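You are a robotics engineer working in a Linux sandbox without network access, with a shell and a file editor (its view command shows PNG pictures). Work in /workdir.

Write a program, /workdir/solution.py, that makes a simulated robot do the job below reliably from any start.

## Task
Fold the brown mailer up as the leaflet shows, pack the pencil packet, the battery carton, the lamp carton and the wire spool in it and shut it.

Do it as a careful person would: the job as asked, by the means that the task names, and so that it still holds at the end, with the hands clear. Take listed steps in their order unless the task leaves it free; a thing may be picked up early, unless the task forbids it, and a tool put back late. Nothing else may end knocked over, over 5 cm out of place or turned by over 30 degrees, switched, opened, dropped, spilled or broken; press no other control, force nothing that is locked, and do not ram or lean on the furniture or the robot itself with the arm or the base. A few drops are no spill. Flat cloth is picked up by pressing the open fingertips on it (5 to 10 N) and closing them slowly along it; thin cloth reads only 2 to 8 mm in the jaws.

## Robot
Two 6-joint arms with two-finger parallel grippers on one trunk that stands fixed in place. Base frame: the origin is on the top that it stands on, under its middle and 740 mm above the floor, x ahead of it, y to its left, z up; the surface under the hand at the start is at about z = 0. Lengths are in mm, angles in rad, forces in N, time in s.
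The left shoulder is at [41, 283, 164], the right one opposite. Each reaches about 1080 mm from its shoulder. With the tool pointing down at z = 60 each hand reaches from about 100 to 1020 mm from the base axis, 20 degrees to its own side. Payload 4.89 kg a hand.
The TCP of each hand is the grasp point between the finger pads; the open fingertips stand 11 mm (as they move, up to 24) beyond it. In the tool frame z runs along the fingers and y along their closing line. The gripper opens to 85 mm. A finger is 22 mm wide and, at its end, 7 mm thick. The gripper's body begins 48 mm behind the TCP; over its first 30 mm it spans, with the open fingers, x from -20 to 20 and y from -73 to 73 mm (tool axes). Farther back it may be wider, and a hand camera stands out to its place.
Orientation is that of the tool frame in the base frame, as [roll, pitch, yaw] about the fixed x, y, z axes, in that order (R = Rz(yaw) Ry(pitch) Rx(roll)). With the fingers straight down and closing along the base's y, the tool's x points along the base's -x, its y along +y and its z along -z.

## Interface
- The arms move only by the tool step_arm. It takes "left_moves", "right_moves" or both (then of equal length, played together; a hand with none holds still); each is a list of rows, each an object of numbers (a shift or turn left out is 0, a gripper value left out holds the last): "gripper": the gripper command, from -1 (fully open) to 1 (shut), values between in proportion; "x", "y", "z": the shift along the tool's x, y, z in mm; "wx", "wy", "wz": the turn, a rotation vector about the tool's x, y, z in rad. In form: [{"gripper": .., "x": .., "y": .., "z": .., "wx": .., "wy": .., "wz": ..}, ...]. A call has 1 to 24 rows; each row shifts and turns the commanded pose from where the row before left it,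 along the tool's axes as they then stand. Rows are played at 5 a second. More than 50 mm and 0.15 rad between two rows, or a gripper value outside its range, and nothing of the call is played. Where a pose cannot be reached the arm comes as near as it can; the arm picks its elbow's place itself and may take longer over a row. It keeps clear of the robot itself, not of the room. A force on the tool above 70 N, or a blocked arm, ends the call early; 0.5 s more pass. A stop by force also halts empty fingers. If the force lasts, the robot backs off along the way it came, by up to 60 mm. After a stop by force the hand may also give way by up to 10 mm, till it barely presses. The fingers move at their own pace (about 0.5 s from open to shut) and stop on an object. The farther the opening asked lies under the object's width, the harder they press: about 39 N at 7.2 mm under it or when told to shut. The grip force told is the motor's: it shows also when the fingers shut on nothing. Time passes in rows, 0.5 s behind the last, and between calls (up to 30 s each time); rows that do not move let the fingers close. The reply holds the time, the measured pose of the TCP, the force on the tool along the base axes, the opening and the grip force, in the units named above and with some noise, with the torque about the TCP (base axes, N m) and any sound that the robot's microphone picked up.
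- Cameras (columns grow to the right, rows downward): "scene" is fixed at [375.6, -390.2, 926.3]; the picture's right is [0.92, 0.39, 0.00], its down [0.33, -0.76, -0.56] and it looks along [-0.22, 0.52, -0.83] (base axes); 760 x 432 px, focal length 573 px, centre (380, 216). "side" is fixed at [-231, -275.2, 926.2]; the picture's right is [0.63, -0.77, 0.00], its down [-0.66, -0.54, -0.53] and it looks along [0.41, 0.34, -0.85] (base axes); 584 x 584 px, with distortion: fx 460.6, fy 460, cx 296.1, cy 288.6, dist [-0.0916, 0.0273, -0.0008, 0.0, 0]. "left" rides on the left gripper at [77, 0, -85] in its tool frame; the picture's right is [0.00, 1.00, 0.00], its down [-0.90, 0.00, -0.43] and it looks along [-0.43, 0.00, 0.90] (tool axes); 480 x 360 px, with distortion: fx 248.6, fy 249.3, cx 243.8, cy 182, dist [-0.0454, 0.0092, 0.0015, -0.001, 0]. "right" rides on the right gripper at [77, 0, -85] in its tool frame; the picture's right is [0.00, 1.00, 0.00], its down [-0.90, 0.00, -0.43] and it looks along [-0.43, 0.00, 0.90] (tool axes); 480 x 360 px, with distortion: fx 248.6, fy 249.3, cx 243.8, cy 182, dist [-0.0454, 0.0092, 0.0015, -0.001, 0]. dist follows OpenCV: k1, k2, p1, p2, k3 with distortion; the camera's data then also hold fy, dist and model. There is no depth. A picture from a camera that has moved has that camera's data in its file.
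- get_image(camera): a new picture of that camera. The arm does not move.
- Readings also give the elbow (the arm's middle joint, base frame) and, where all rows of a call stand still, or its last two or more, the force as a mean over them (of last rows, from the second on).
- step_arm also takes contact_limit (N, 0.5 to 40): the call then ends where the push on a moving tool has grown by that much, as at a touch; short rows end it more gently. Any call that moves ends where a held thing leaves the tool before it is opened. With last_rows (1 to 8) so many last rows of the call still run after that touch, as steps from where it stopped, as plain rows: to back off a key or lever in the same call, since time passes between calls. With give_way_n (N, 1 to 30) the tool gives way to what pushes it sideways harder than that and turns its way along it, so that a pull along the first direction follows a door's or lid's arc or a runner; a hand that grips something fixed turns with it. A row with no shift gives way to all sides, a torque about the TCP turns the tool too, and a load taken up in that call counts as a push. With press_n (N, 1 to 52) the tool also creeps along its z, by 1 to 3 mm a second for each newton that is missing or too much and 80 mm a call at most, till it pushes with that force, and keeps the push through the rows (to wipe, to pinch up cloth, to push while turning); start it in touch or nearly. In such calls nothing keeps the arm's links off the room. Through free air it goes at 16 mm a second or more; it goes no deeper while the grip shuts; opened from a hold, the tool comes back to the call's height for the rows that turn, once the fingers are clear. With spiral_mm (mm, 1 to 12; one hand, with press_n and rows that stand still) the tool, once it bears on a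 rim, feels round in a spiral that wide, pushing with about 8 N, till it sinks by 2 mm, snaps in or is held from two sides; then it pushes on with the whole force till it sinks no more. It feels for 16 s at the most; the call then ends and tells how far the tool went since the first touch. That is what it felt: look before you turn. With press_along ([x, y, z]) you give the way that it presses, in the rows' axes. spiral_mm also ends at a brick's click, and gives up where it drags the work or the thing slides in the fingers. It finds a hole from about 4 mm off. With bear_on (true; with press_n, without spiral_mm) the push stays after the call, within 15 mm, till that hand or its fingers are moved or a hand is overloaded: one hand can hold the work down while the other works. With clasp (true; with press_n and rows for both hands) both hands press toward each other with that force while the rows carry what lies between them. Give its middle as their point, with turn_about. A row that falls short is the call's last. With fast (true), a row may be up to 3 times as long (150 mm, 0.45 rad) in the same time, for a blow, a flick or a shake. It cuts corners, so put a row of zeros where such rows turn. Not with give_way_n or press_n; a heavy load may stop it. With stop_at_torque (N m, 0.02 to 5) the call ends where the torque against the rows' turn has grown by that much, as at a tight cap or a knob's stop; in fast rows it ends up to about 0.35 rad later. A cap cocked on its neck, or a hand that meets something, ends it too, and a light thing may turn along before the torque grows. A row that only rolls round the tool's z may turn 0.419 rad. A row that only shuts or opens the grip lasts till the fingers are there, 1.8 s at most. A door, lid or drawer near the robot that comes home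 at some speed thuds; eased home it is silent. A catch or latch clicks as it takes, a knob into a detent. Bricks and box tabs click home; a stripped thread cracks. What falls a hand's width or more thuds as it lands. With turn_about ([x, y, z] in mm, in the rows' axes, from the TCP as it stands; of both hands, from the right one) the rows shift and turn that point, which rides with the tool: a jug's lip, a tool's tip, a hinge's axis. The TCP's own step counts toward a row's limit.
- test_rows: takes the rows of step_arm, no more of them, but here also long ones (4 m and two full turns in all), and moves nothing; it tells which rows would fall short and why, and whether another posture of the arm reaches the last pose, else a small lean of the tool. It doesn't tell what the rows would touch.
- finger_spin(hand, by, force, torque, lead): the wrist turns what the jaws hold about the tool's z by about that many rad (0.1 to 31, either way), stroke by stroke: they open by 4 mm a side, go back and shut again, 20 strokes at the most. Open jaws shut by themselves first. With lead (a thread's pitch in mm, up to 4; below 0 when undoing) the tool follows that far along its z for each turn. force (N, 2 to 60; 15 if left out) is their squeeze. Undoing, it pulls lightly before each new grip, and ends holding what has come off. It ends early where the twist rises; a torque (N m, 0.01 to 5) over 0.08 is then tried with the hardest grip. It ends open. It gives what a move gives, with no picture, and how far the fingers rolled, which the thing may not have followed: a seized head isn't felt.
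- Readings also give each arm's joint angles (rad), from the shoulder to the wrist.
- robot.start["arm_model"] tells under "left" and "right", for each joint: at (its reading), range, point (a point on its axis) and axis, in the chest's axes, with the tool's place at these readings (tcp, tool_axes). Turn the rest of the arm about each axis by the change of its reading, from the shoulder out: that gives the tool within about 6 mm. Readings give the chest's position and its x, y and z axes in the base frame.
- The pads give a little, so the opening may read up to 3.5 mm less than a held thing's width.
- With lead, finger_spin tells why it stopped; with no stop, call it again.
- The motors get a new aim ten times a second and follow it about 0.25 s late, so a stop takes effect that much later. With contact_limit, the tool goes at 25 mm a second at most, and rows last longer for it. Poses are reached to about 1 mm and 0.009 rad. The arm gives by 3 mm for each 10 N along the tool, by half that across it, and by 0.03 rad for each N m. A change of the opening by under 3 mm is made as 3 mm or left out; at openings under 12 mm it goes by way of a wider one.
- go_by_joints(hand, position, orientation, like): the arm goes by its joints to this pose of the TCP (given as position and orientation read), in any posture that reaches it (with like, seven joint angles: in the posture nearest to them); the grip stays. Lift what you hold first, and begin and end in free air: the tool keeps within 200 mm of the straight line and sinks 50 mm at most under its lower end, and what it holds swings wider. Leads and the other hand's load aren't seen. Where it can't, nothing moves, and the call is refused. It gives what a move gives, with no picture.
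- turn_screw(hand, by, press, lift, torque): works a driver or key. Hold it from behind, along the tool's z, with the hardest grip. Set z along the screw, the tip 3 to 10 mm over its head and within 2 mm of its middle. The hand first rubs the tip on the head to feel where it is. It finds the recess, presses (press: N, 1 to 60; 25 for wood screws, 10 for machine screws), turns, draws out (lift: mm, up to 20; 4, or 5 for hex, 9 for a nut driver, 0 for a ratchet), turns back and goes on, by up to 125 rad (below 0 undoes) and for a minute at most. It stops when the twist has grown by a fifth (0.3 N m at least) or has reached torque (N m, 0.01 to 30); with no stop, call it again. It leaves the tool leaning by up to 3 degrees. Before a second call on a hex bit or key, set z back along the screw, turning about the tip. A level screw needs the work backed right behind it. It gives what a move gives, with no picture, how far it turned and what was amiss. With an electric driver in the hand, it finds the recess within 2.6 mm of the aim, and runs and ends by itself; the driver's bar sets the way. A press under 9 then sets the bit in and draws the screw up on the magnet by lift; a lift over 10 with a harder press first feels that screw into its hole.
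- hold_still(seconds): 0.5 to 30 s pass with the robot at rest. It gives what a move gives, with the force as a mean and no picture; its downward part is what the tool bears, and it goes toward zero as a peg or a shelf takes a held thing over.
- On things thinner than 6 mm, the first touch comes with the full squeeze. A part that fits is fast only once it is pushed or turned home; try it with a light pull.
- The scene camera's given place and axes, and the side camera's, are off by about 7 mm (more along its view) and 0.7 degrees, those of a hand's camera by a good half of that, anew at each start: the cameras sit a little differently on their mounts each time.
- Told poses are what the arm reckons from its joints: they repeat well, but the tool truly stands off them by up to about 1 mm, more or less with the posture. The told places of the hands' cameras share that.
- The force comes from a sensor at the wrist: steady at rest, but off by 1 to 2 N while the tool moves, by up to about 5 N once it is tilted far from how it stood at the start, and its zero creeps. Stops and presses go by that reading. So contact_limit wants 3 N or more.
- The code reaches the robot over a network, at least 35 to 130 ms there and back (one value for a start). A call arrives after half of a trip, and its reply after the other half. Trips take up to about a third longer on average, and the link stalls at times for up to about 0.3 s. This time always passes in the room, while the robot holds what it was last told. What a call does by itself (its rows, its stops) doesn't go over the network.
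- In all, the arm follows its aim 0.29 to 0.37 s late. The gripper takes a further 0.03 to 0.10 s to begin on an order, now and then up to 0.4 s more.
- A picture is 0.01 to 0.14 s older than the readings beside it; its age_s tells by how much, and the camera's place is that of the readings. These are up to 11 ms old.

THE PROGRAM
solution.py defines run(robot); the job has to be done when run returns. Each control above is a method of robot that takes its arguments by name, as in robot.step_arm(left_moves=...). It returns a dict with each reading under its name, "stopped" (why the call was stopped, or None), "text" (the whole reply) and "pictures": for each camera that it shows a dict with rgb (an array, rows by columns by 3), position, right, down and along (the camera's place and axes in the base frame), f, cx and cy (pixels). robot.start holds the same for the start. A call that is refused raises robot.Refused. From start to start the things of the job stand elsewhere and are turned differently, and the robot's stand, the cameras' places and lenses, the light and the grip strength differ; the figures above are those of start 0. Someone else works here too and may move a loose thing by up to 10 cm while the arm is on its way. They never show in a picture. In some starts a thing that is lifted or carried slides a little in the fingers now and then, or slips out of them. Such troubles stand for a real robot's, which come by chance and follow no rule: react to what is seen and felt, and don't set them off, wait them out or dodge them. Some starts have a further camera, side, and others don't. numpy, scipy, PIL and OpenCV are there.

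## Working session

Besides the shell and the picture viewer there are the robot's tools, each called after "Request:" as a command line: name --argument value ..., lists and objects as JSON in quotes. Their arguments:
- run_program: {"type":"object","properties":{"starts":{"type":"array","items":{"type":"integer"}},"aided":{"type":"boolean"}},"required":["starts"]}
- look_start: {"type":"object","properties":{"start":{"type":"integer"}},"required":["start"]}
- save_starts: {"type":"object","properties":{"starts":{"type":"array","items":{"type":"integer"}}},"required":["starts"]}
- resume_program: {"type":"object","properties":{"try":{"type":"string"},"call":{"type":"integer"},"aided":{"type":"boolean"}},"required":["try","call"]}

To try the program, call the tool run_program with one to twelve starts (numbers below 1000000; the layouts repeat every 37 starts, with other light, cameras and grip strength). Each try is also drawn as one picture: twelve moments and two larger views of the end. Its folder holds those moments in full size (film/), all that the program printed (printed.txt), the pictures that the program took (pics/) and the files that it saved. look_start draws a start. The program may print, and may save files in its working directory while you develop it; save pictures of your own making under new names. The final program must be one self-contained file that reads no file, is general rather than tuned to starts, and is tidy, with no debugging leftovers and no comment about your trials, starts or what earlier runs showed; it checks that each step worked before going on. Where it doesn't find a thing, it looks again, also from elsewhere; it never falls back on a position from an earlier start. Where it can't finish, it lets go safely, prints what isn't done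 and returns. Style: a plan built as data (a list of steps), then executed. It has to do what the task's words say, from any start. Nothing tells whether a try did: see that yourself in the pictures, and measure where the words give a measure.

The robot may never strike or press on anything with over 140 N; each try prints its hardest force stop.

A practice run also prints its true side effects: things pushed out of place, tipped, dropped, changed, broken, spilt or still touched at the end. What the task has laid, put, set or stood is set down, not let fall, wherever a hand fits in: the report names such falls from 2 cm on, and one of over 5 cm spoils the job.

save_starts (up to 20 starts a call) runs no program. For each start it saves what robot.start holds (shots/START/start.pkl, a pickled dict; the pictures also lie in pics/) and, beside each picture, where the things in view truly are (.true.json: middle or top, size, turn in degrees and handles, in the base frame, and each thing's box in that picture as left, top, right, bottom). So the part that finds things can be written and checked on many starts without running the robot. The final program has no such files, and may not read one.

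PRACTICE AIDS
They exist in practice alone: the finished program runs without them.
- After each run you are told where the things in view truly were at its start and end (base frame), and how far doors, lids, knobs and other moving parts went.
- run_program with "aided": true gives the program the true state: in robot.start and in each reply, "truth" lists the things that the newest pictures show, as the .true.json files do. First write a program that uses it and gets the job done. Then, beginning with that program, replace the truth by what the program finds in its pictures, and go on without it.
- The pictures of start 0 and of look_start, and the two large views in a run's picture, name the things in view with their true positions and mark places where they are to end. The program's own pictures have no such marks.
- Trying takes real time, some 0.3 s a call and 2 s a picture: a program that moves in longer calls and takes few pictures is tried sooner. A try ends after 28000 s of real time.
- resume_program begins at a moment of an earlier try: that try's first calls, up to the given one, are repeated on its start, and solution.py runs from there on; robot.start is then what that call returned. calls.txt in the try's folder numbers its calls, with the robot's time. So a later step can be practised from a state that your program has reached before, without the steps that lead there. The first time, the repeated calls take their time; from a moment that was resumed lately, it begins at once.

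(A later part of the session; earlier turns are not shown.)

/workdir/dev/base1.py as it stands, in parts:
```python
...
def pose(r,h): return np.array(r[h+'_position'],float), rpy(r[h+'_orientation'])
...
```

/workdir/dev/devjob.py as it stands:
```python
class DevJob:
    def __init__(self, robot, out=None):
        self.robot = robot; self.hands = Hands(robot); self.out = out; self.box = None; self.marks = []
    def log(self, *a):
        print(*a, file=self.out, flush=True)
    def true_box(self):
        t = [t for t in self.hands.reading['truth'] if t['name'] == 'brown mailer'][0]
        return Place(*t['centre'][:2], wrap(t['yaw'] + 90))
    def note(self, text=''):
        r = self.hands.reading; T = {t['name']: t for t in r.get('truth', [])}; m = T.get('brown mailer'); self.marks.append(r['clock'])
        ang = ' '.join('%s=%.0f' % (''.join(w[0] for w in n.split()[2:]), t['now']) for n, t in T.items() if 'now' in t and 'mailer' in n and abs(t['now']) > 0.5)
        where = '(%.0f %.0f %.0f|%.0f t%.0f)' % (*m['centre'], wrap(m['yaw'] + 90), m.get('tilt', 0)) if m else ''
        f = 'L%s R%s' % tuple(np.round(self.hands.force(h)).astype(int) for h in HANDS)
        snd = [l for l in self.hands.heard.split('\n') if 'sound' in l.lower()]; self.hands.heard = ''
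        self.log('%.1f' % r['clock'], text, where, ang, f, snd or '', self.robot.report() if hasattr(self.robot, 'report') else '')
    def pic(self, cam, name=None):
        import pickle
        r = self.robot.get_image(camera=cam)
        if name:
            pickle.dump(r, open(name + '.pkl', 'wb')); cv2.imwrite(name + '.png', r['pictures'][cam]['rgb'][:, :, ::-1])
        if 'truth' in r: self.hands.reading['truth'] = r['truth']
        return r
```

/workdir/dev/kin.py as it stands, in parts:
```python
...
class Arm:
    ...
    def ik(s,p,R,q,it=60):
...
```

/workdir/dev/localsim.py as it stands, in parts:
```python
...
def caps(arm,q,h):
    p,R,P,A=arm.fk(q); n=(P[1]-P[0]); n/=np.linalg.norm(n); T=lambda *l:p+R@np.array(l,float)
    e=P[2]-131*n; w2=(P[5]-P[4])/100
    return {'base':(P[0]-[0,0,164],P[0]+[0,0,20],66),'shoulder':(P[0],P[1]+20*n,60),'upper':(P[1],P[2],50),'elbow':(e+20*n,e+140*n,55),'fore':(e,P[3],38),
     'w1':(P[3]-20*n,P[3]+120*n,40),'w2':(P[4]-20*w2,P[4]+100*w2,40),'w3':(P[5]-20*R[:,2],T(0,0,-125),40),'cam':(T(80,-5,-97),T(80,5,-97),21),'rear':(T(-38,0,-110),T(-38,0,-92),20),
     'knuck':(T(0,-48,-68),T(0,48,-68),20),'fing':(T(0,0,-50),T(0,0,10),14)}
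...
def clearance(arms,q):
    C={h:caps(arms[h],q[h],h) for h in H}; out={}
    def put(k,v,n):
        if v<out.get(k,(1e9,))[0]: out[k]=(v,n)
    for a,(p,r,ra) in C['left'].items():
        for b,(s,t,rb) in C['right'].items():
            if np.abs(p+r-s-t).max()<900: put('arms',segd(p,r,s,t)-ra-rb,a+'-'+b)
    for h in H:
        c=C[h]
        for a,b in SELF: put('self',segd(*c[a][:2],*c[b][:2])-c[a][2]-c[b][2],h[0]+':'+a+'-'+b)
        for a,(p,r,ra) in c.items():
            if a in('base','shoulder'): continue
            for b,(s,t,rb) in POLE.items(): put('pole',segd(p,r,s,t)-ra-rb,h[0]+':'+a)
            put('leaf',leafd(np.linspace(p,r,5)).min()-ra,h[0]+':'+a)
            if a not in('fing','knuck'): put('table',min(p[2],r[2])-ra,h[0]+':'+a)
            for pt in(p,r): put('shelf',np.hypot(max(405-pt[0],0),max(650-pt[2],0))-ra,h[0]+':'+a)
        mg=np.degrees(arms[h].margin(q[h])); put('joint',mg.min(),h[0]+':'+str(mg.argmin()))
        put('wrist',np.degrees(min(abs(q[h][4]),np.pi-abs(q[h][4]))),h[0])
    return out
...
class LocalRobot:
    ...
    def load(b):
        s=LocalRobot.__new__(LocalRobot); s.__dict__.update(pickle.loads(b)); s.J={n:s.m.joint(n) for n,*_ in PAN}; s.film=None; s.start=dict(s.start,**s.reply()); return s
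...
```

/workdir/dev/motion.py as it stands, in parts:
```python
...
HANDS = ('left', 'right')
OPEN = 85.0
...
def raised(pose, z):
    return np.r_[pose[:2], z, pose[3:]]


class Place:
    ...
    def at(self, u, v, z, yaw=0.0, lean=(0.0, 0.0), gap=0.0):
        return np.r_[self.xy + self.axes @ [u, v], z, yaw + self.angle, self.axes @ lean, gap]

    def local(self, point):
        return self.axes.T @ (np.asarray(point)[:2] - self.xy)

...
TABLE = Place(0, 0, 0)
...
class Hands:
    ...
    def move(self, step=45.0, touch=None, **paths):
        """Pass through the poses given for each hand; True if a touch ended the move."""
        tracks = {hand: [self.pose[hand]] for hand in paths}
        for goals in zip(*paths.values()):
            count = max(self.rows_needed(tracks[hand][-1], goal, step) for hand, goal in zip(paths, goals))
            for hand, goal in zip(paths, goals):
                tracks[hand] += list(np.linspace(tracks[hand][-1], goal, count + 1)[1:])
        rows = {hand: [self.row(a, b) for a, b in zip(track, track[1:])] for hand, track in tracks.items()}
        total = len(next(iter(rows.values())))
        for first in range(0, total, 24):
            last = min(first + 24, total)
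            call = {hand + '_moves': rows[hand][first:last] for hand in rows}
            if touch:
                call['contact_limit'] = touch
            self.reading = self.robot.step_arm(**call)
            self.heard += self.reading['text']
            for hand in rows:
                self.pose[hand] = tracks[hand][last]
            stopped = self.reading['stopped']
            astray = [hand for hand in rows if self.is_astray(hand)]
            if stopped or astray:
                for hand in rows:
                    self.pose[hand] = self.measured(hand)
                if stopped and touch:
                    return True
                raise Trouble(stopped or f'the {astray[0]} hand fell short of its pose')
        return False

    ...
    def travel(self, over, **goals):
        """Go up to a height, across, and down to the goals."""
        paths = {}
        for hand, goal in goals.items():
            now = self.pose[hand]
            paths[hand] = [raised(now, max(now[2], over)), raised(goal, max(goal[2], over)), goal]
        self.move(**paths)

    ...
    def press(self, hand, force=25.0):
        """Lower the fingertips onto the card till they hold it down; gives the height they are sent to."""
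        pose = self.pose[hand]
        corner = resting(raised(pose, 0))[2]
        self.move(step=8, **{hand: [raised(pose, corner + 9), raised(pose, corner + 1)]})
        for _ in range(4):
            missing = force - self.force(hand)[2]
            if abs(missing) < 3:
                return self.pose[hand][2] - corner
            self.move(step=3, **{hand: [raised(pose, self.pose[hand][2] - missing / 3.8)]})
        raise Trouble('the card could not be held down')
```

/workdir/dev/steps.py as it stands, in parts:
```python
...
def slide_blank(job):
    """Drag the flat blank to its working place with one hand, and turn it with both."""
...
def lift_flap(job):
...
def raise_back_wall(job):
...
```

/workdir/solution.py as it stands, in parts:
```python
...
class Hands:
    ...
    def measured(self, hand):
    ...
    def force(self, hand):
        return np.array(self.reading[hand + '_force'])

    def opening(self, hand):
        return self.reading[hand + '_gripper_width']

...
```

View /workdir/runs/010_start2/film.png

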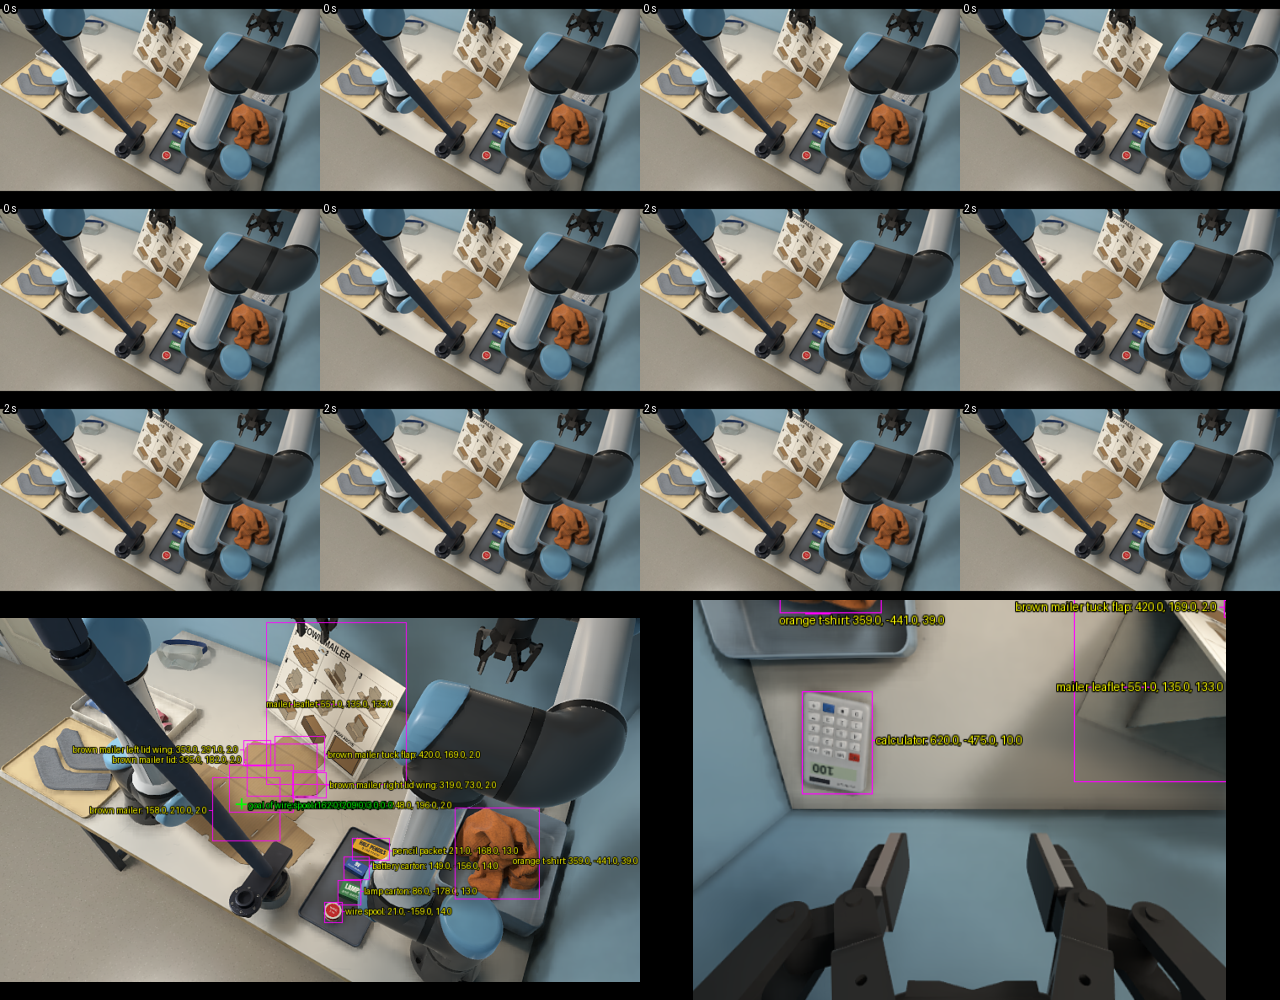

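```bash
cd /workdir; cat runs/010_start2/calls.txt | cut -c1-400; grep -n "b.go\|b.path" runs/007_start2/solution.py | head -5; python3 - <<'E'
import pickle,numpy as np,json,glob
for s in range(20):
    d=pickle.load(open(f'shots/{s}/start.pkl','rb'))
    T={}
    for f in glob.glob(f'shots/{s}/pics/*.true.json'):
        for t in json.load(open(f))['things']: T[t['name']]=t
    hi=[(n,t.get('centre'),t.get('size')) for n,t in T.items() if t.get('centre') and t['centre'][2]>300]
    print(s,np.round(d['left_position']),np.round(d['right_position']),np.round(d['left_elbow']),hi[:2])
E
```

```text
1 1.7 s step_arm
60:    b.path('left',[([540,160,340],D),([330,200,340],D)],grip=1)
61:    b.go('right',[330,-200,330],D,grip=1)
67:    b.go('left',X.p(180,70,30)-RL[:,2]*24,RL)
68:    b.go('left',X.p(180,70,0)-RL[:,2]*24,RL,contact_limit=4,step=3)
70:    b.go('right',*tip(-148,30))
0 [516. 221. 304.] [ 535. -168.  301.] [ 49. 415. 589.] [('grey work board', [555.0, 155.0, 700.0], [660.0, 280.0, 39.0]), ('spindle cap', [475.0, -131.0, 700.0], [16.0, 16.0, 15.0])]
1 [644. 276. 239.] [ 583. -266.  282.] [166. 411. 576.] []
2 [539. 156. 262.] [ 634. -312.  334.] [104. 401. 586.] []
3 [540. 307. 250.] [ 544. -140.  338.] [ 55. 413. 589.] [('locking disc', [475.0, -73.0, 696.0], [34.0, 34.0, 8.0]), ('rotor hub', [475.0, -15.0, 701.0], [36.0, 36.0, 17.0])]
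4 [547. 126. 304.] [ 537. -303.  240.] [118. 394. 584.] [('grey work board', [555.0, 155.0, 700.0], [660.0, 280.0, 39.0]), ('tower base', [555.0, 155.0, 708.0], [124.0, 124.0, 32.0])]
5 [538. 160. 309.] [ 547. -289.  328.] [ 94. 404. 587.] []
6 [572. 179. 317.] [ 568. -328.  316.] [116. 401. 585.] []
7 [548. 119. 339.] [ 509. -352.  321.] [120. 393. 584.] [('grey work board', [555.0, 155.0, 700.0], [660.0, 280.0, 39.0])]
8 [495. 265. 329.] [ 593. -257.  274.] [ 10. 415. 586.] []
9 [551. 103. 284.] [ 672. -338.  257.] [134. 386. 581.] []
10 [538. 300. 336.] [ 543. -141.  235.] [ 43. 412. 589.] []
11 [531. 182. 337.] [ 688. -383.  260.] [ 76. 409. 589.] []
12 [678. 274. 247.] [ 544. -133.  308.] [196. 410. 567.] []
13 [554. 227. 275.] [ 506. -243.  329.] [ 87. 410. 588.] [('spindle cap', [475.0, -131.0, 700.0], [16.0, 16.0, 15.0]), ('locking disc', [475.0, -73.0, 696.0], [34.0, 34.0, 8.0])]
14 [594. 195. 305.] [ 680. -341.  258.] [131. 401. 583.] [('grey work board', [555.0, 155.0, 700.0], [660.0, 280.0, 39.0])]
15 [689. 368. 259.] [ 664. -287.  300.] [190. 430. 568.] [('wind scoop', [589.0, -136.0, 713.0], [71.0, 20.0, 34.0])]
16 [535. 168. 241.] [ 455. -329.  235.] [100. 403. 587.] []
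17 [645. 471. 318.] [ 547. -125.  336.] [138. 438. 581.] [('locking disc', [475.0, -73.0, 696.0], [34.0, 34.0, 8.0]), ('rotor hub', [475.0, -15.0, 701.0], [36.0, 36.0, 17.0])]
18 [517. 219. 236.] [ 554. -248.  336.] [ 64. 412. 589.] []
19 [588. 170. 282.] [ 520. -354.  291.] [138. 396. 581.] [('grey work board', [555.0, 155.0, 700.0], [660.0, 280.0, 39.0])]
```

```bash
cd /workdir/dev; python3 - <<'E'
from localsim import *
st=pickle.load(open('/workdir/shots/2/start.pkl','rb')); A=Arm(st['arm_model']['left']); D=np.diag([-1.,1,-1])
for p in ([539,156,351],[539,156,340],[480,200,351],[330,200,340],[330,200,420]):
    q=A.ik(np.array(p,float),D,A.at)[0]; c=caps(A,q,'left'); print(p,{k:(c[k][0].round().tolist(),c[k][1].round().tolist()) for k in('elbow','fore','w1')})
E
cd /workdir; python3 -c "
import pickle
for s in (0,2,5):
    d=pickle.load(open(f'shots/{s}/start.pkl','rb')); print(d['text'][-300:] if s==0 else '', list(d))
"
```

```text
[539, 156, 351] {'elbow': ([123.0, 511.0, 587.0], [93.0, 395.0, 587.0]), 'fore': ([128.0, 530.0, 587.0], [474.0, 304.0, 593.0]), 'w1': ([480.0, 324.0, 593.0], [444.0, 188.0, 593.0])}
[539, 156, 340] {'elbow': ([123.0, 511.0, 587.0], [93.0, 395.0, 587.0]), 'fore': ([128.0, 530.0, 587.0], [474.0, 304.0, 582.0]), 'w1': ([480.0, 324.0, 582.0], [444.0, 188.0, 582.0])}
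[480, 200, 351] {'elbow': ([44.0, 529.0, 587.0], [20.0, 412.0, 587.0]), 'fore': ([48.0, 549.0, 587.0], [407.0, 344.0, 593.0]), 'w1': ([411.0, 364.0, 593.0], [383.0, 226.0, 593.0])}
[330, 200, 340] {'elbow': ([-73.0, 568.0, 554.0], [-107.0, 453.0, 554.0]), 'fore': ([-67.0, 587.0, 554.0], [270.0, 350.0, 582.0]), 'w1': ([276.0, 369.0, 582.0], [236.0, 235.0, 582.0])}
[330, 200, 420] {'elbow': ([-61.0, 564.0, 559.0], [-95.0, 449.0, 559.0]), 'fore': ([-55.0, 584.0, 559.0], [270.0, 350.0, 662.0]), 'w1': ([276.0, 369.0, 662.0], [236.0, 235.0, 662.0])}
[0.0, 0.0, 0.0]
right_ft_torque: [0.0, 0.0, 0.0]
right_gripper_width: 85.2
right_finger_force: 0.1
right_joint angles: [0.237, 0.075, 0.0, 1.611, 1.684, 1.571, 0.236]
right_elbow: [89.0, -405.9, 588.2]
chest position: [0.1, -0.2, 164.0]
chest axes: [[1.0, 0.0, 0.0], [0.0, 1.0, 0.0], [0.0, 0.0, 1.0]] ['stopped', 'text', 'clock', 'left_position', 'left_orientation', 'left_force', 'left_ft_torque', 'left_gripper_width', 'left_finger_force', 'left_joint angles', 'left_elbow', 'right_position', 'right_orientation', 'right_force', 'right_ft_torque', 'right_gripper_width', 'right_finger_force', 'right_joint angles', 'right_elbow', 'chest position', 'chest axes', 'pictures', 'arm_model']
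 ['stopped', 'text', 'clock', 'left_position', 'left_orientation', 'left_force', 'left_ft_torque', 'left_gripper_width', 'left_finger_force', 'left_joint angles', 'left_elbow', 'right_position', 'right_orientation', 'right_force', 'right_ft_torque', 'right_gripper_width', 'right_finger_force', 'right_joint angles', 'right_elbow', 'chest position', 'chest axes', 'pictures', 'arm_model']
 ['stopped', 'text', 'clock', 'left_position', 'left_orientation', 'left_force', 'left_ft_torque', 'left_gripper_width', 'left_finger_force', 'left_joint angles', 'left_elbow', 'right_position', 'right_orientation', 'right_force', 'right_ft_torque', 'right_gripper_width', 'right_finger_force', 'right_joint angles', 'right_elbow', 'chest position', 'chest axes', 'pictures', 'arm_model']
```

```bash
cd /workdir/dev; sed -i 's/max(650-pt\[2\],0)/max(630-pt[2],0)/' localsim.py; sed -i "s/self.robot.report() if hasattr(self.robot, 'report') else ''/self.robot.report() if self.out is None else ''/" devjob.py
cat >> steps.py <<'E'


def come_out(job):
    """Bring the hands over the leaflet and out from under the shelf."""
    hands = job.hands
    hands.move(**{hand: [raised(hands.pose[hand], 290)] for hand in HANDS})
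    hands.move(left=[TABLE.at(340, 300, 290, gap=OPEN)], right=[TABLE.at(340, -160, 290, gap=OPEN)])
E
./mk <<'E'
come_out(job); hands.move(right=[TABLE.at(260, 60, 330, gap=OPEN)])
job.pic('right'); job.pic('side'); job.box = job.true_box(); job.note('start')
slide_blank(job); job.box = job.true_box()
lift_flap(job); raise_back_wall(job); job.pic('side', 'a')
E
```

```text
(no output)
```

Request:
run_program --starts '[2]' --aided true

```text
start 2: the program ran to its end; ended at 43 s after 25 calls; force stops 0; side effects: none; picture: runs/011_start2/film.png
truly, at the start (base frame, mm): brown mailer middle [158.0, 210.0, 2.0], turned -99.0 degrees; pencil packet middle [211.0, -168.0, 13.0], turned -87.0 degrees; brown mailer inside top [162.0, 209.0, 3.0], turned -99.0 degrees; battery carton middle [149.0, -156.0, 14.0], turned -95.0 degrees; lamp carton middle [86.0, -178.0, 13.0], turned -84.0 degrees; wire spool middle [21.0, -159.0, 14.0], turned -90.0 degrees; mailer leaflet middle [551.0, 135.0, 133.0], turned -109.0 degrees; brown mailer tuck flap middle [420.0, 169.0, 2.0], turned to -0.0 degrees (shut 90.0, open 0.0); brown mailer lid middle [335.0, 182.0, 2.0], turned to -0.0 degrees (shut 90.0, open 0.0); brown mailer left lid wing middle [353.0, 291.0, 2.0], turned to 0.0 degrees (shut 90.0, open 0.0); brown mailer right lid wing middle [319.0, 73.0, 2.0], turned to 0.0 degrees (shut 90.0, open 0.0); calculator middle [620.0, -475.0, 10.0], turned -102.0 degrees; brown mailer back wall middle [248.0, 196.0, 2.0], turned to -0.0 degrees (shut 90.0, open 0.0); brown mailer left back ear middle [265.0, 316.0, 2.0], turned to 0.0 degrees (shut 90.0, open 0.0); brown mailer right back ear middle [227.0, 76.0, 2.0], turned to 0.0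 degrees (shut 90.0, open 0.0); orange t-shirt middle [359.0, -441.0, 39.0], its own corners (two of the hem, then the upper outer ends) [[419.0, -417.0, 5.0], [368.0, -464.0, 5.0], [251.0, -430.0, 5.0], [334.0, -402.0, 5.0]], the middle of its top edge [343.0, -419.0, 80.0], 17% lying open
truly, at the end (base frame, mm): brown mailer middle [95.0, 212.0, 2.0], turned -102.0 degrees; pencil packet middle [211.0, -168.0, 13.0], turned -87.0 degrees; brown mailer inside top [99.0, 211.0, 3.0], turned -102.0 degrees; battery carton middle [149.0, -156.0, 14.0], turned -95.0 degrees; lamp carton middle [86.0, -178.0, 13.0], turned -84.0 degrees; wire spool middle [21.0, -159.0, 14.0], turned -90.0 degrees; brown mailer front wall middle [7.0, 232.0, 2.0], turned to 0.0 degrees (shut 90.0, open 0.0); brown mailer tuck flap middle [353.0, 155.0, 2.0], turned to 0.5 degrees (shut 90.0, open 0.0); brown mailer right outer wall middle [67.0, 85.0, 2.0], turned to -0.0 degrees (shut 90.0, open 0.0); brown mailer right front ear middle [-18.0, 113.0, 2.0], turned to 0.0 degrees (shut 90.0, open 0.0); brown mailer back wall middle [183.0, 193.0, 2.0], turned to -0.0 degrees (shut 90.0, open 0.0); brown mailer right wall top middle [59.0, 51.0, 2.0], turned to 0.0 degrees (shut 90.0, open 0.0); brown mailer right back ear middle [156.0, 75.0, 2.0], turned to 0.2 degrees (shut 90.0, open 0.0); brown mailer lid middle [270.0, 173.0, 2.0], turned to 0.0 degrees (shut 90.0, open 0.0); mailer leaflet middle [551.0, 135.0, 133.0], turned -109.0 degrees; brown mailer left outer wall middle [123.0, 339.0, 2.0], turned to 0.0 degrees (shut 90.0, open 0.0)
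truly, parts that move: brown mailer tuck flap turns from 90 (shut) to 0 (open) degrees: -0 at the start, -0 to 0.5 on the way, 0.5 at the end; brown mailer lid turns from 90 (shut) to 0 (open) degrees: -0 at the start, -0 to 0.1 on the way, 0 at the end; brown mailer left lid wing turns from 90 (shut) to 0 (open) degrees: 0 at the start, 0 to 0.5 on the way, 0.5 at the end; brown mailer right lid wing turns from 90 (shut) to 0 (open) degrees: 0 at the start, 0 to 0.5 on the way, 0.5 at the end; brown mailer back wall turns from 90 (shut) to 0 (open) degrees: -0 at the start, -0.1 to -0 on the way, -0 at the end; brown mailer left back ear turns from 90 (shut) to 0 (open) degrees: 0 at the start, 0 to 0.5 on the way, 0.5 at the end; brown mailer right back ear turns from 90 (shut) to 0 (open) degrees: 0 at the start, 0 to 0.3 on the way, 0.2 at the end; brown mailer left outer wall turns from 90 (shut) to 0 (open) degrees: -0 at the start, -0 to -0 on the way, 0 at the end
```

```bash
cd /workdir; dev/L
```

```text
5.4 start (158 210 2|-9 t0)  L[0 0 0] R[1 0 0]  
17.1 dragged (98 212 2|-13 t0)  L[0 0 0] R[0 0 0]  
37.7 flap lifted (95 212 2|-12 t0)  L[ 0  0 -1] R[ 0 -1  1]  
40.2 flap left (95 212 2|-12 t0)  L[0 0 0] R[ 1 -1  1]  
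TROUBLE the right hand fell short of its pose
43.0 trouble (95 212 2|-12 t0)  L[ 0  0 -1] R[0 0 0]  
```

```bash
cd /workdir/dev; python3 - <<'E'
s=open('devjob.py').read()
s=s.replace("self.marks = []\n","""self.marks = []
        self.verbose = False; inner = self.hands.move
        def move(*a, **k):
            try: return inner(*a, **k)
            finally:
                if self.verbose:
                    H = self.hands
                    self.note('   ' + ' '.join('%s%s%s w%.1f' % (h[0], np.round(H.pose[h][:3], 1), np.round(H.measured(h)[:3] - H.pose[h][:3], 1), H.opening(h)) for h in HANDS if h in k or np.linalg.norm(H.force(h)) > 4) + ' ' + (H.reading['stopped'] or '')[:self.verbose])
        self.hands.move = move
""",1)
s="\nnp.set_printoptions(suppress=True, linewidth=200)\n"+s
open('devjob.py','w').write(s)
E
./mk <<'E'
come_out(job); hands.move(right=[TABLE.at(260, 60, 330, gap=OPEN)])
job.pic('right'); job.pic('side'); job.box = job.true_box(); job.note('start'); job.verbose=300
slide_blank(job); job.box = job.true_box()
lift_flap(job)
E
grep -n "press\|bear" ../runs/007_start2/solution.py
```

```text
3:np.set_printoptions(precision=1,suppress=True,linewidth=200)
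69:    b.r=robot.step_arm(left_moves=[{}]*5,press_n=25,bear_on=True); b.rep('left')
```

Request:
run_program --starts '[2]' --aided true

```text
start 2: the program ran to its end; ended at 39 s after 23 calls; force stops 0; side effects: kit box lid is still touched; picture: runs/012_start2/film.png
truly, at the start (base frame, mm): brown mailer middle [158.0, 210.0, 2.0], turned -99.0 degrees; pencil packet middle [211.0, -168.0, 13.0], turned -87.0 degrees; brown mailer inside top [162.0, 209.0, 3.0], turned -99.0 degrees; battery carton middle [149.0, -156.0, 14.0], turned -95.0 degrees; lamp carton middle [86.0, -178.0, 13.0], turned -84.0 degrees; wire spool middle [21.0, -159.0, 14.0], turned -90.0 degrees; mailer leaflet middle [551.0, 135.0, 133.0], turned -109.0 degrees; brown mailer tuck flap middle [420.0, 169.0, 2.0], turned to -0.0 degrees (shut 90.0, open 0.0); brown mailer lid middle [335.0, 182.0, 2.0], turned to -0.0 degrees (shut 90.0, open 0.0); brown mailer left lid wing middle [353.0, 291.0, 2.0], turned to 0.0 degrees (shut 90.0, open 0.0); brown mailer right lid wing middle [319.0, 73.0, 2.0], turned to 0.0 degrees (shut 90.0, open 0.0); calculator middle [620.0, -475.0, 10.0], turned -102.0 degrees; brown mailer back wall middle [248.0, 196.0, 2.0], turned to -0.0 degrees (shut 90.0, open 0.0); brown mailer left back ear middle [265.0, 316.0, 2.0], turned to 0.0 degrees (shut 90.0, open 0.0); brown mailer right back ear middle [227.0, 76.0, 2.0], turned to 0.0 degrees (shut 90.0, open 0.0); orange t-shirt middle [359.0, -441.0, 39.0], its own corners (two of the hem, then the upper outer ends) [[419.0, -417.0, 5.0], [368.0, -464.0, 5.0], [251.0, -430.0, 5.0], [334.0, -402.0, 5.0]], the middle of its top edge [343.0, -419.0, 80.0], 17% lying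 open
truly, at the end (base frame, mm): brown mailer middle [97.0, 212.0, 2.0], turned -102.0 degrees; pencil packet middle [211.0, -168.0, 13.0], turned -87.0 degrees; brown mailer inside top [100.0, 211.0, 3.0], turned -102.0 degrees; battery carton middle [149.0, -156.0, 14.0], turned -95.0 degrees; lamp carton middle [86.0, -178.0, 13.0], turned -84.0 degrees; wire spool middle [21.0, -159.0, 14.0], turned -90.0 degrees; brown mailer back wall middle [185.0, 193.0, 2.0], turned to -0.0 degrees (shut 90.0, open 0.0); brown mailer lid middle [272.0, 174.0, 2.0], turned to 0.0 degrees (shut 90.0, open 0.0); brown mailer right lid wing middle [249.0, 66.0, 2.0], turned to 0.3 degrees (shut 90.0, open 0.0); brown mailer tuck flap middle [355.0, 156.0, 2.0], turned to 0.3 degrees (shut 90.0, open 0.0); brown mailer right back ear middle [158.0, 74.0, 2.0], turned to 0.2 degrees (shut 90.0, open 0.0); brown mailer left lid wing middle [296.0, 281.0, 2.0], turned to 0.6 degrees (shut 90.0, open 0.0); brown mailer left back ear middle [209.0, 311.0, 2.0], turned to 0.1 degrees (shut 90.0, open 0.0); mailer leaflet middle [551.0, 135.0, 133.0], turned -109.0 degrees; brown mailer right outer wall middle [69.0, 85.0, 2.0], turned to 0.0 degrees (shut 90.0, open 0.0); brown mailer right wall top middle [62.0, 51.0, 2.0], turned to -0.0 degrees (shut 90.0, open 0.0)
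truly, parts that move: brown mailer tuck flap turns from 90 (shut) to 0 (open) degrees: -0 at the start, -0 to 0.4 on the way, 0.3 at the end; brown mailer lid turns from 90 (shut) to 0 (open) degrees: -0 at the start, -0 to 0.1 on the way, 0 at the end; brown mailer left lid wing turns from 90 (shut) to 0 (open) degrees: 0 at the start, 0 to 0.6 on the way, 0.6 at the end; brown mailer right lid wing turns from 90 (shut) to 0 (open) degrees: 0 at the start, 0 to 0.3 on the way, 0.3 at the end; brown mailer back wall turns from 90 (shut) to 0 (open) degrees: -0 at the start, -0.1 to -0 on the way, -0 at the end; brown mailer left back ear turns from 90 (shut) to 0 (open) degrees: 0 at the start, 0 to 0.1 on the way, 0.1 at the end; brown mailer right back ear turns from 90 (shut) to 0 (open) degrees: 0 at the start, 0 to 0.2 on the way, 0.2 at the end; brown mailer left outer wall turns from 90 (shut) to 0 (open) degrees: -0 at the start, -0 to -0 on the way, -0 at the end
```

```bash
cd /workdir; dev/L
```

```text
5.4 start (158 210 2|-9 t0)  L[0 0 0] R[1 0 0]  
9.4    r[323.  133.2  30. ][-0.2  0.3  0.4] w0.0  (158 210 2|-9 t0)  L[0 0 0] R[0 0 0]  
11.0    r[323.  133.2   1. ][-0.   0.6  2. ] w0.0  (158 210 2|-9 t0)  L[0 0 0] R[-1 -2  5]  
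12.0    r[323.  133.2  -1.7][0.  0.5 4.6] w0.0  (158 210 2|-9 t0)  L[0 0 0] R[-3 -1  9]  
12.9    r[323.  133.2  -3.3][0.  0.6 6. ] w0.0  (158 210 2|-9 t0)  L[0 0 0] R[-4 -2 14]  
14.9    r[240.  123.2  -3.3][3.3 1.8 6.2] w0.0  (100 212 2|-12 t0) llw=1 L[0 0 0] R[ 6  0 13]  
15.9    r[240.  123.2  30. ][-0.   0.1 -0.4] w0.0  (99 212 2|-12 t0) llw=1 L[0 0 0] R[ 0  0 -1]  
15.9 dragged (99 212 2|-12 t0) llw=1 L[0 0 0] R[ 0  0 -1]  
18.5    l[404.4 162.4  30. ][0.  0.4 0.6] w0.0 r[227.9 169.3  30. ][ 0.  -0.1 -0.2] w0.0  (99 212 2|-12 t0) llw=1 L[0 1 0] R[1 0 1]  
20.1    r[227.9 169.3   4.8][0.3 0.6 0.9] w0.0  (99 212 2|-12 t0) llw=1 L[0 1 0] R[1 0 3]  
21.3    r[227.9 169.3  -1.1][0.9 0.7 6. ] w0.0  (99 212 2|-12 t0) llw=1 L[0 1 0] R[ 0 -3 15]  
22.3    r[227.9 169.3  -3.8][0.9 0.7 8.6] w0.0  (99 212 2|-12 t0) llw=1 L[0 0 0] R[ 1 -3 21]  
23.3    r[227.9 169.3  -4.9][0.9 0.7 9.7] w0.0  (99 212 2|-12 t0) llw=1 L[0 1 0] R[-1 -5 24]  
24.9    l[404.4 162.4   5. ][ 0.4 -0.3  0.3] w0.0 r[227.9 169.3  -4.9][0.9 0.7 9.7] w0.0  (99 212 2|-12 t0) llw=1 L[0 0 0] R[-1 -5 24]  
26.6    l[404.5 162.6  -0. ][0. 0. 0.] w0.0 stopped in row 5 (left hand): the force on the tool changed by as much as was asked; the commanded pose now lies on the row's line, as far along as the tool got (99 212 2|-12 t0) llw=1 L[0 1 1] R[0 0 4]  
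27.6    l[404.4 162.4   1. ][0.2 0.2 0.2] w0.0  (99 212 2|-12 t0) llw=1 L[0 1 1] R[1 0 3]  
29.2    l[399.5 163.2   1.2][0. 0. 0.] w0.0 stopped in row 5 (left hand): the force on the tool changed by as much as was asked; the commanded pose now lies on the row's line, as far along as the tool got (97 212 2|-12 t0) llw=1 L[-1  1  0] R[0 0 1]  
36.0    l[346.8 174.7  44.2][ 0.4  0.2 -1. ] w0.0  (97 212 2|-12 t0) llw=1 L[-1  1  0] R[1 0 1]  
36.0 flap lifted (97 212 2|-12 t0) llw=1 L[-1  1  0] R[1 0 1]  
38.6    l[389.8 165.5  80. ][ 0.2  0.3 -0.4] w0.0  (97 212 2|-12 t0) llw=1 L[-1  1  0] R[ 1 -1  1]  
38.6 flap left (97 212 2|-12 t0) llw=1 L[-1  1  0] R[ 1 -1  1]  
```

```bash
cd /workdir/dev; python3 - <<'E'
s=open('motion.py').read()
s=s.replace("""                for hand in rows:
                    self.pose[hand] = self.measured(hand)
                if stopped and touch:
                    return True
""","""                holding = {hand: [self.pose[hand]] for hand in HANDS if hand not in rows and self.pose[hand][2] < 3}
                for hand in HANDS if stopped else astray:
                    self.pose[hand] = self.measured(hand)
                if stopped and touch:
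                    if holding:
                        self.move(step=4, **holding)
                    return True
""").replace('missing / 3.8','missing / 2.8')
open('motion.py','w').write(s)
E
./mk <<'E'
come_out(job); hands.move(right=[TABLE.at(260, 60, 330, gap=OPEN)])
job.pic('right'); job.pic('side'); job.box = job.true_box(); job.note('start')
d = -60
for yaw, f, step, gap, spot in [(90,15,15,0,(178,0)),(90,15,15,0,(178,0)),(0,15,15,0,(178,0)),(0,15,15,0,(178,0)),(0,30,15,0,(178,0)),(0,30,15,0,(178,0)),(0,6,15,0,(178,0)),(0,6,15,0,(178,0)),(0,15,4,0,(178,0)),(0,15,40,0,(178,0)),(0,15,15,60,(178,0)),(0,15,15,60,(178,0)),(0,15,15,0,(90,0)),(0,15,15,0,(30,-40))]:
    box = job.true_box()
    hands.travel(25, right=box.at(*spot, 15, yaw, gap=gap))
    depth = hands.press('right', f)
    hands.move(step=step, right=[box.at(spot[0] + d, spot[1], depth, yaw, gap=gap)])
    job.note('%s moved %s of %d' % ((yaw, f, step, gap, spot), np.round(box.local(job.true_box().xy), 1), d)); d = -d
E
```

```text
(no output)
```

Request:
run_program --starts '[2]' --aided true

```text
start 2: the program ran to its end; ended at 37 s after 25 calls; force stops 0; side effects: none; picture: runs/013_start2/film.png
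truly, at the start (base frame, mm): brown mailer middle [158.0, 210.0, 2.0], turned -99.0 degrees; pencil packet middle [211.0, -168.0, 13.0], turned -87.0 degrees; brown mailer inside top [162.0, 209.0, 3.0], turned -99.0 degrees; battery carton middle [149.0, -156.0, 14.0], turned -95.0 degrees; lamp carton middle [86.0, -178.0, 13.0], turned -84.0 degrees; wire spool middle [21.0, -159.0, 14.0], turned -90.0 degrees; mailer leaflet middle [551.0, 135.0, 133.0], turned -109.0 degrees; brown mailer tuck flap middle [420.0, 169.0, 2.0], turned to -0.0 degrees (shut 90.0, open 0.0); brown mailer lid middle [335.0, 182.0, 2.0], turned to -0.0 degrees (shut 90.0, open 0.0); brown mailer left lid wing middle [353.0, 291.0, 2.0], turned to 0.0 degrees (shut 90.0, open 0.0); brown mailer right lid wing middle [319.0, 73.0, 2.0], turned to 0.0 degrees (shut 90.0, open 0.0); calculator middle [620.0, -475.0, 10.0], turned -102.0 degrees; brown mailer back wall middle [248.0, 196.0, 2.0], turned to -0.0 degrees (shut 90.0, open 0.0); brown mailer left back ear middle [265.0, 316.0, 2.0], turned to 0.0 degrees (shut 90.0, open 0.0); brown mailer right back ear middle [227.0, 76.0, 2.0], turned to 0.0 degrees (shut 90.0, open 0.0); orange t-shirt middle [359.0, -441.0, 39.0], its own corners (two of the hem, then the upper outer ends) [[419.0, -417.0, 5.0], [368.0, -464.0, 5.0], [251.0, -430.0, 5.0], [334.0, -402.0, 5.0]], the middle of its top edge [343.0, -419.0, 80.0], 17% lying open
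truly, at the end (base frame, mm): brown mailer middle [165.0, 220.0, 2.0], turned -99.0 degrees; pencil packet middle [211.0, -168.0, 13.0], turned -87.0 degrees; brown mailer inside top [169.0, 219.0, 3.0], turned -99.0 degrees; battery carton middle [149.0, -156.0, 14.0], turned -95.0 degrees; lamp carton middle [86.0, -178.0, 13.0], turned -84.0 degrees; wire spool middle [21.0, -159.0, 14.0], turned -90.0 degrees; brown mailer lid middle [342.0, 191.0, 2.0], turned to 0.0 degrees (shut 90.0, open 0.0); brown mailer tuck flap middle [426.0, 177.0, 2.0], turned to 0.4 degrees (shut 90.0, open 0.0); brown mailer back wall middle [254.0, 205.0, 2.0], turned to -0.1 degrees (shut 90.0, open 0.0); brown mailer right lid wing middle [324.0, 82.0, 2.0], turned to 0.4 degrees (shut 90.0, open 0.0); brown mailer left lid wing middle [360.0, 300.0, 2.0], turned to 0.4 degrees (shut 90.0, open 0.0); brown mailer right back ear middle [233.0, 86.0, 2.0], turned to 0.3 degrees (shut 90.0, open 0.0); brown mailer left back ear middle [272.0, 325.0, 2.0], turned to 0.3 degrees (shut 90.0, open 0.0); mailer leaflet middle [551.0, 135.0, 133.0], turned -109.0 degrees; brown mailer right outer wall middle [143.0, 92.0, 2.0], turned to 0.0 degrees (shut 90.0, open 0.0); brown mailer left outer wall middle [186.0, 348.0, 2.0], turned to 0.0 degrees (shut 90.0, open 0.0)
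truly, parts that move: brown mailer tuck flap turns from 90 (shut) to 0 (open) degrees: -0 at the start, -0 to 0.4 on the way, 0.4 at the end; brown mailer lid turns from 90 (shut) to 0 (open) degrees: -0 at the start, -0 to -0 on the way, 0 at the end; brown mailer left lid wing turns from 90 (shut) to 0 (open) degrees: 0 at the start, 0 to 0.4 on the way, 0.4 at the end; brown mailer right lid wing turns from 90 (shut) to 0 (open) degrees: 0 at the start, 0 to 0.4 on the way, 0.4 at the end; brown mailer back wall turns from 90 (shut) to 0 (open) degrees: -0 at the start, -0.1 to -0 on the way, -0.1 at the end; brown mailer left back ear turns from 90 (shut) to 0 (open) degrees: 0 at the start, 0 to 0.3 on the way, 0.3 at the end; brown mailer right back ear turns from 90 (shut) to 0 (open) degrees: 0 at the start, 0 to 0.3 on the way, 0.3 at the end; brown mailer left outer wall turns from 90 (shut) to 0 (open) degrees: -0 at the start, -0 to -0 on the way, 0 at the end
```

```bash
cd /workdir; dev/L
```

```text
5.4 start (158 210 2|-9 t0)  L[1 0 0] R[1 0 0]  
14.3 (90, 15, 15, 0, (178, 0)) moved [-39.9   2.8] of -60 (119 219 2|-9 t0)  L[1 0 0] R[ 6 -1 13]  
19.9 (90, 15, 15, 0, (178, 0)) moved [42.1  2.6] of 60 (161 215 2|-9 t0)  L[1 0 0] R[-5  0 12]  
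28.8 (0, 15, 15, 0, (178, 0)) moved [-39.9   2.8] of -60 (122 224 2|-9 t0)  L[1 0 0] R[ 7 -1 14]  
35.4 (0, 15, 15, 0, (178, 0)) moved [43.1  2.8] of 60 (165 220 2|-9 t0)  L[1 0 0] R[-6  0 16]  
TROUBLE the right hand fell short of its pose
36.5 trouble (165 220 2|-9 t0)  L[1 0 0] R[1 0 0]  
```

```bash
cd /workdir/dev; cat ../runs/004_start2/log.txt | cut -c1-170 | head -40; sed -i 's/^        d = -60/        d = -60; hands.move(left=[TABLE.at(350, 480, 290, gap=OPEN)])/; s/for yaw, f, step, gap, spot in \[(90,15,15,0,(178,0)),(90,15,15,0,(178,0)),(0,15,15,0,(178,0)),(0,15,15,0,(178,0)),/for yaw, f, step, gap, spot in [(0,15,2,0,(178,0)),(0,15,8,0,(178,0)),/' ../solution.py
```

```text
2.2 l p [329.7 200.8 339.4] err [-0.3  0.8 -0.6] [-0.1 -0.4  0. ] FL [ 0.4  0.2 -0.4] FR [ 0.  -0.3  0.1] w 0.0  
4.6 r p [ 329.5 -200.   330.1] err [-0.5  0.   0.1] [ 0.  -0.2 -0. ] FL [ 0.2  0.  -0.6] FR [ 0.6 -0.1 -0.1] w 0.0  
8.0 l p [339.7 210.9  62.4] err [-0.6 -0.1  0.1] [ 0.1  0.4 -0.1] FL [-0.9  0.8  0.5] FR [ 0.6 -0.4  0.2] w 0.0  
11.4 l p [340.1 211.3  29.3] err [-0.2  0.3 12. ] [-0.1 -0.3 -0. ] FL [-0.2  0.4  1.6] FR [ 0.4 -0.2  0.2] w 0.0 stopped in row 14 (left hand): the force on the tool chan
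13.2 l p [340.1 211.1  28.8] err None None FL [-3.2  7.8 18.6] FR [ 0.8 -0.2  0.3] w 0.0  
clock: 13.2
left_position: [340.1, 211.1, 28.8]
left_orientation: [3.136, 0.373, 1.417]
left_force: [-3.2, 7.8, 18.6]
left_mean force: [-2.82, 6.41, 16.17]
left_still pressing with: 20
left_ft_torque: [0.14, 0.05, 0.0]
left_gripper_width: 0.0
left_finger_force: 35.0
left_joint angles: [-0.044, -0.068, 0.0, 2.627, 2.485, 1.204, -1.78]
left_elbow: [30.9, 411.8, 588.2]
right_position: [329.6, -200.1, 330.0]
right_orientation: [3.14, 0.0, -3.141]
right_force: [0.8, -0.2, 0.3]
right_mean force: [0.61, -0.18, 0.15]
right_ft_torque: [0.04, 0.09, -0.02]
right_gripper_width: 0.0
right_finger_force: 36.5
right_joint angles: [0.288, -0.414, 0.0, 1.936, 1.524, 1.569, 0.288]
right_elbow: [-106.1, -462.0, 553.0]
left joints allow a turn about the tool's z of: [1.222, -4.712]
chest position: [-0.0, 0.0, 164.0]
chest axes: [[1.0, 0.0, 0.0002], [0.0, 1.0, 0.0001], [-0.0002, -0.0001, 1.0]]
16.2 r p [323.1  22.6  59.7] err [-0.2  0.1 -0.3] [-0.  -0.1 -0.1] FL [-2.   5.2 19.5] FR [0.1 0.1 0.3] w 0.0  
19.7 r p [323.1  22.7  23.9] err [-0.2  0.2  8.9] [ 0.1 -0.1 -0.1] FL [-1.9  5.6 19.5] FR [0.4 0.  1.4] w 0.0 stopped in row 15 (right hand): the force on the tool change
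clock: 19.7
left_position: [340.0, 211.0, 28.6]
left_orientation: [3.135, 0.377, 1.415]
left_force: [-1.9, 5.6, 19.5]
left_still pressing with: 20
left_ft_torque: [0.07, 0.0, 0.0]
left_gripper_width: 0.0
left_finger_force: 34.7
left_joint angles: [-0.045, -0.07, 0.0, 2.628, 2.489, 1.201, -1.782]
left_elbow: [30.9, 411.8, 588.2]
```

Request:
run_program --starts '[2]' --aided true

```text
start 2: the program ran to its end; ended at 41 s after 26 calls; force stops 1, the hardest at 70 N; side effects: kit box lid is still touched; picture: runs/014_start2/film.png
truly, at the start (base frame, mm): brown mailer middle [158.0, 210.0, 2.0], turned -99.0 degrees; pencil packet middle [211.0, -168.0, 13.0], turned -87.0 degrees; brown mailer inside top [162.0, 209.0, 3.0], turned -99.0 degrees; battery carton middle [149.0, -156.0, 14.0], turned -95.0 degrees; lamp carton middle [86.0, -178.0, 13.0], turned -84.0 degrees; wire spool middle [21.0, -159.0, 14.0], turned -90.0 degrees; mailer leaflet middle [551.0, 135.0, 133.0], turned -109.0 degrees; brown mailer tuck flap middle [420.0, 169.0, 2.0], turned to -0.0 degrees (shut 90.0, open 0.0); brown mailer lid middle [335.0, 182.0, 2.0], turned to -0.0 degrees (shut 90.0, open 0.0); brown mailer left lid wing middle [353.0, 291.0, 2.0], turned to 0.0 degrees (shut 90.0, open 0.0); brown mailer right lid wing middle [319.0, 73.0, 2.0], turned to 0.0 degrees (shut 90.0, open 0.0); calculator middle [620.0, -475.0, 10.0], turned -102.0 degrees; brown mailer back wall middle [248.0, 196.0, 2.0], turned to -0.0 degrees (shut 90.0, open 0.0); brown mailer left back ear middle [265.0, 316.0, 2.0], turned to 0.0 degrees (shut 90.0, open 0.0); brown mailer right back ear middle [227.0, 76.0, 2.0], turned to 0.0 degrees (shut 90.0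, open 0.0); orange t-shirt middle [359.0, -441.0, 39.0], its own corners (two of the hem, then the upper outer ends) [[419.0, -417.0, 5.0], [368.0, -464.0, 5.0], [251.0, -430.0, 5.0], [334.0, -402.0, 5.0]], the middle of its top edge [343.0, -419.0, 80.0], 17% lying open
truly, at the end (base frame, mm): brown mailer middle [130.0, 227.0, 2.0], turned -99.0 degrees; pencil packet middle [211.0, -168.0, 13.0], turned -87.0 degrees; brown mailer inside top [134.0, 226.0, 3.0], turned -99.0 degrees; battery carton middle [149.0, -156.0, 14.0], turned -95.0 degrees; lamp carton middle [86.0, -178.0, 13.0], turned -84.0 degrees; wire spool middle [21.0, -159.0, 14.0], turned -90.0 degrees; brown mailer lid middle [308.0, 197.0, 2.0], turned to 0.0 degrees (shut 90.0, open 0.0); brown mailer tuck flap middle [392.0, 183.0, 2.0], turned to 0.6 degrees (shut 90.0, open 0.0); brown mailer back wall middle [220.0, 212.0, 2.0], turned to -0.0 degrees (shut 90.0, open 0.0); brown mailer left lid wing middle [326.0, 306.0, 2.0], turned to 0.8 degrees (shut 90.0, open 0.0); brown mailer right lid wing middle [290.0, 88.0, 2.0], turned to 0.9 degrees (shut 90.0, open 0.0); brown mailer left back ear middle [238.0, 332.0, 2.0], turned to 0.4 degrees (shut 90.0, open 0.0); brown mailer right back ear middle [198.0, 93.0, 2.0], turned to 0.4 degrees (shut 90.0, open 0.0); brown mailer left outer wall middle [152.0, 355.0, 2.0], turned to 0.0 degrees (shut 90.0, open 0.0); brown mailer right outer wall middle [109.0, 99.0, 2.0], turned to 0.0 degrees (shut 90.0, open 0.0); mailer leaflet middle [551.0, 135.0, 133.0], turned -109.0 degrees
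truly, parts that move: brown mailer tuck flap turns from 90 (shut) to 0 (open) degrees: -0 at the start, -0 to 0.6 on the way, 0.6 at the end; brown mailer lid turns from 90 (shut) to 0 (open) degrees: -0 at the start, -0 to -0 on the way, 0 at the end; brown mailer left lid wing turns from 90 (shut) to 0 (open) degrees: 0 at the start, 0 to 0.8 on the way, 0.8 at the end; brown mailer right lid wing turns from 90 (shut) to 0 (open) degrees: 0 at the start, 0 to 0.9 on the way, 0.9 at the end; brown mailer back wall turns from 90 (shut) to 0 (open) degrees: -0 at the start, -0.1 to -0 on the way, -0 at the end; brown mailer left back ear turns from 90 (shut) to 0 (open) degrees: 0 at the start, 0 to 0.4 on the way, 0.4 at the end; brown mailer right back ear turns from 90 (shut) to 0 (open) degrees: 0 at the start, 0 to 0.4 on the way, 0.4 at the end; brown mailer left outer wall turns from 90 (shut) to 0 (open) degrees: -0 at the start, -0 to -0 on the way, 0 at the end
```

```bash
cd /workdir; dev/L
```

```text
5.4 start (158 210 2|-9 t0)  L[1 0 0] R[0 0 0]  
20.3 (0, 15, 2, 0, (178, 0)) moved [-45.   3.] of -60 (114 220 2|-9 t0)  L[0 0 0] R[ 6 -2 13]  
27.5 (0, 15, 8, 0, (178, 0)) moved [42.9  3.8] of 60 (157 217 2|-9 t0)  L[0 0 0] R[-6  0 15]  
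34.4 (0, 30, 15, 0, (178, 0)) moved [-40.1   3.8] of -60 (118 227 2|-9 t0) tf=1 llw=1 rlw=1 L[0 0 0] R[11 -3 26]  
TROUBLE stopped in row 4 (right hand): the force on the tool passed its limit at 70 N (the readings are from after the stop); the commanded pose is now the measured one
40.9 trouble (130 227 2|-9 t0) tf=1 llw=1 rlw=1 L[0 0 0] R[0 0 1]  
```

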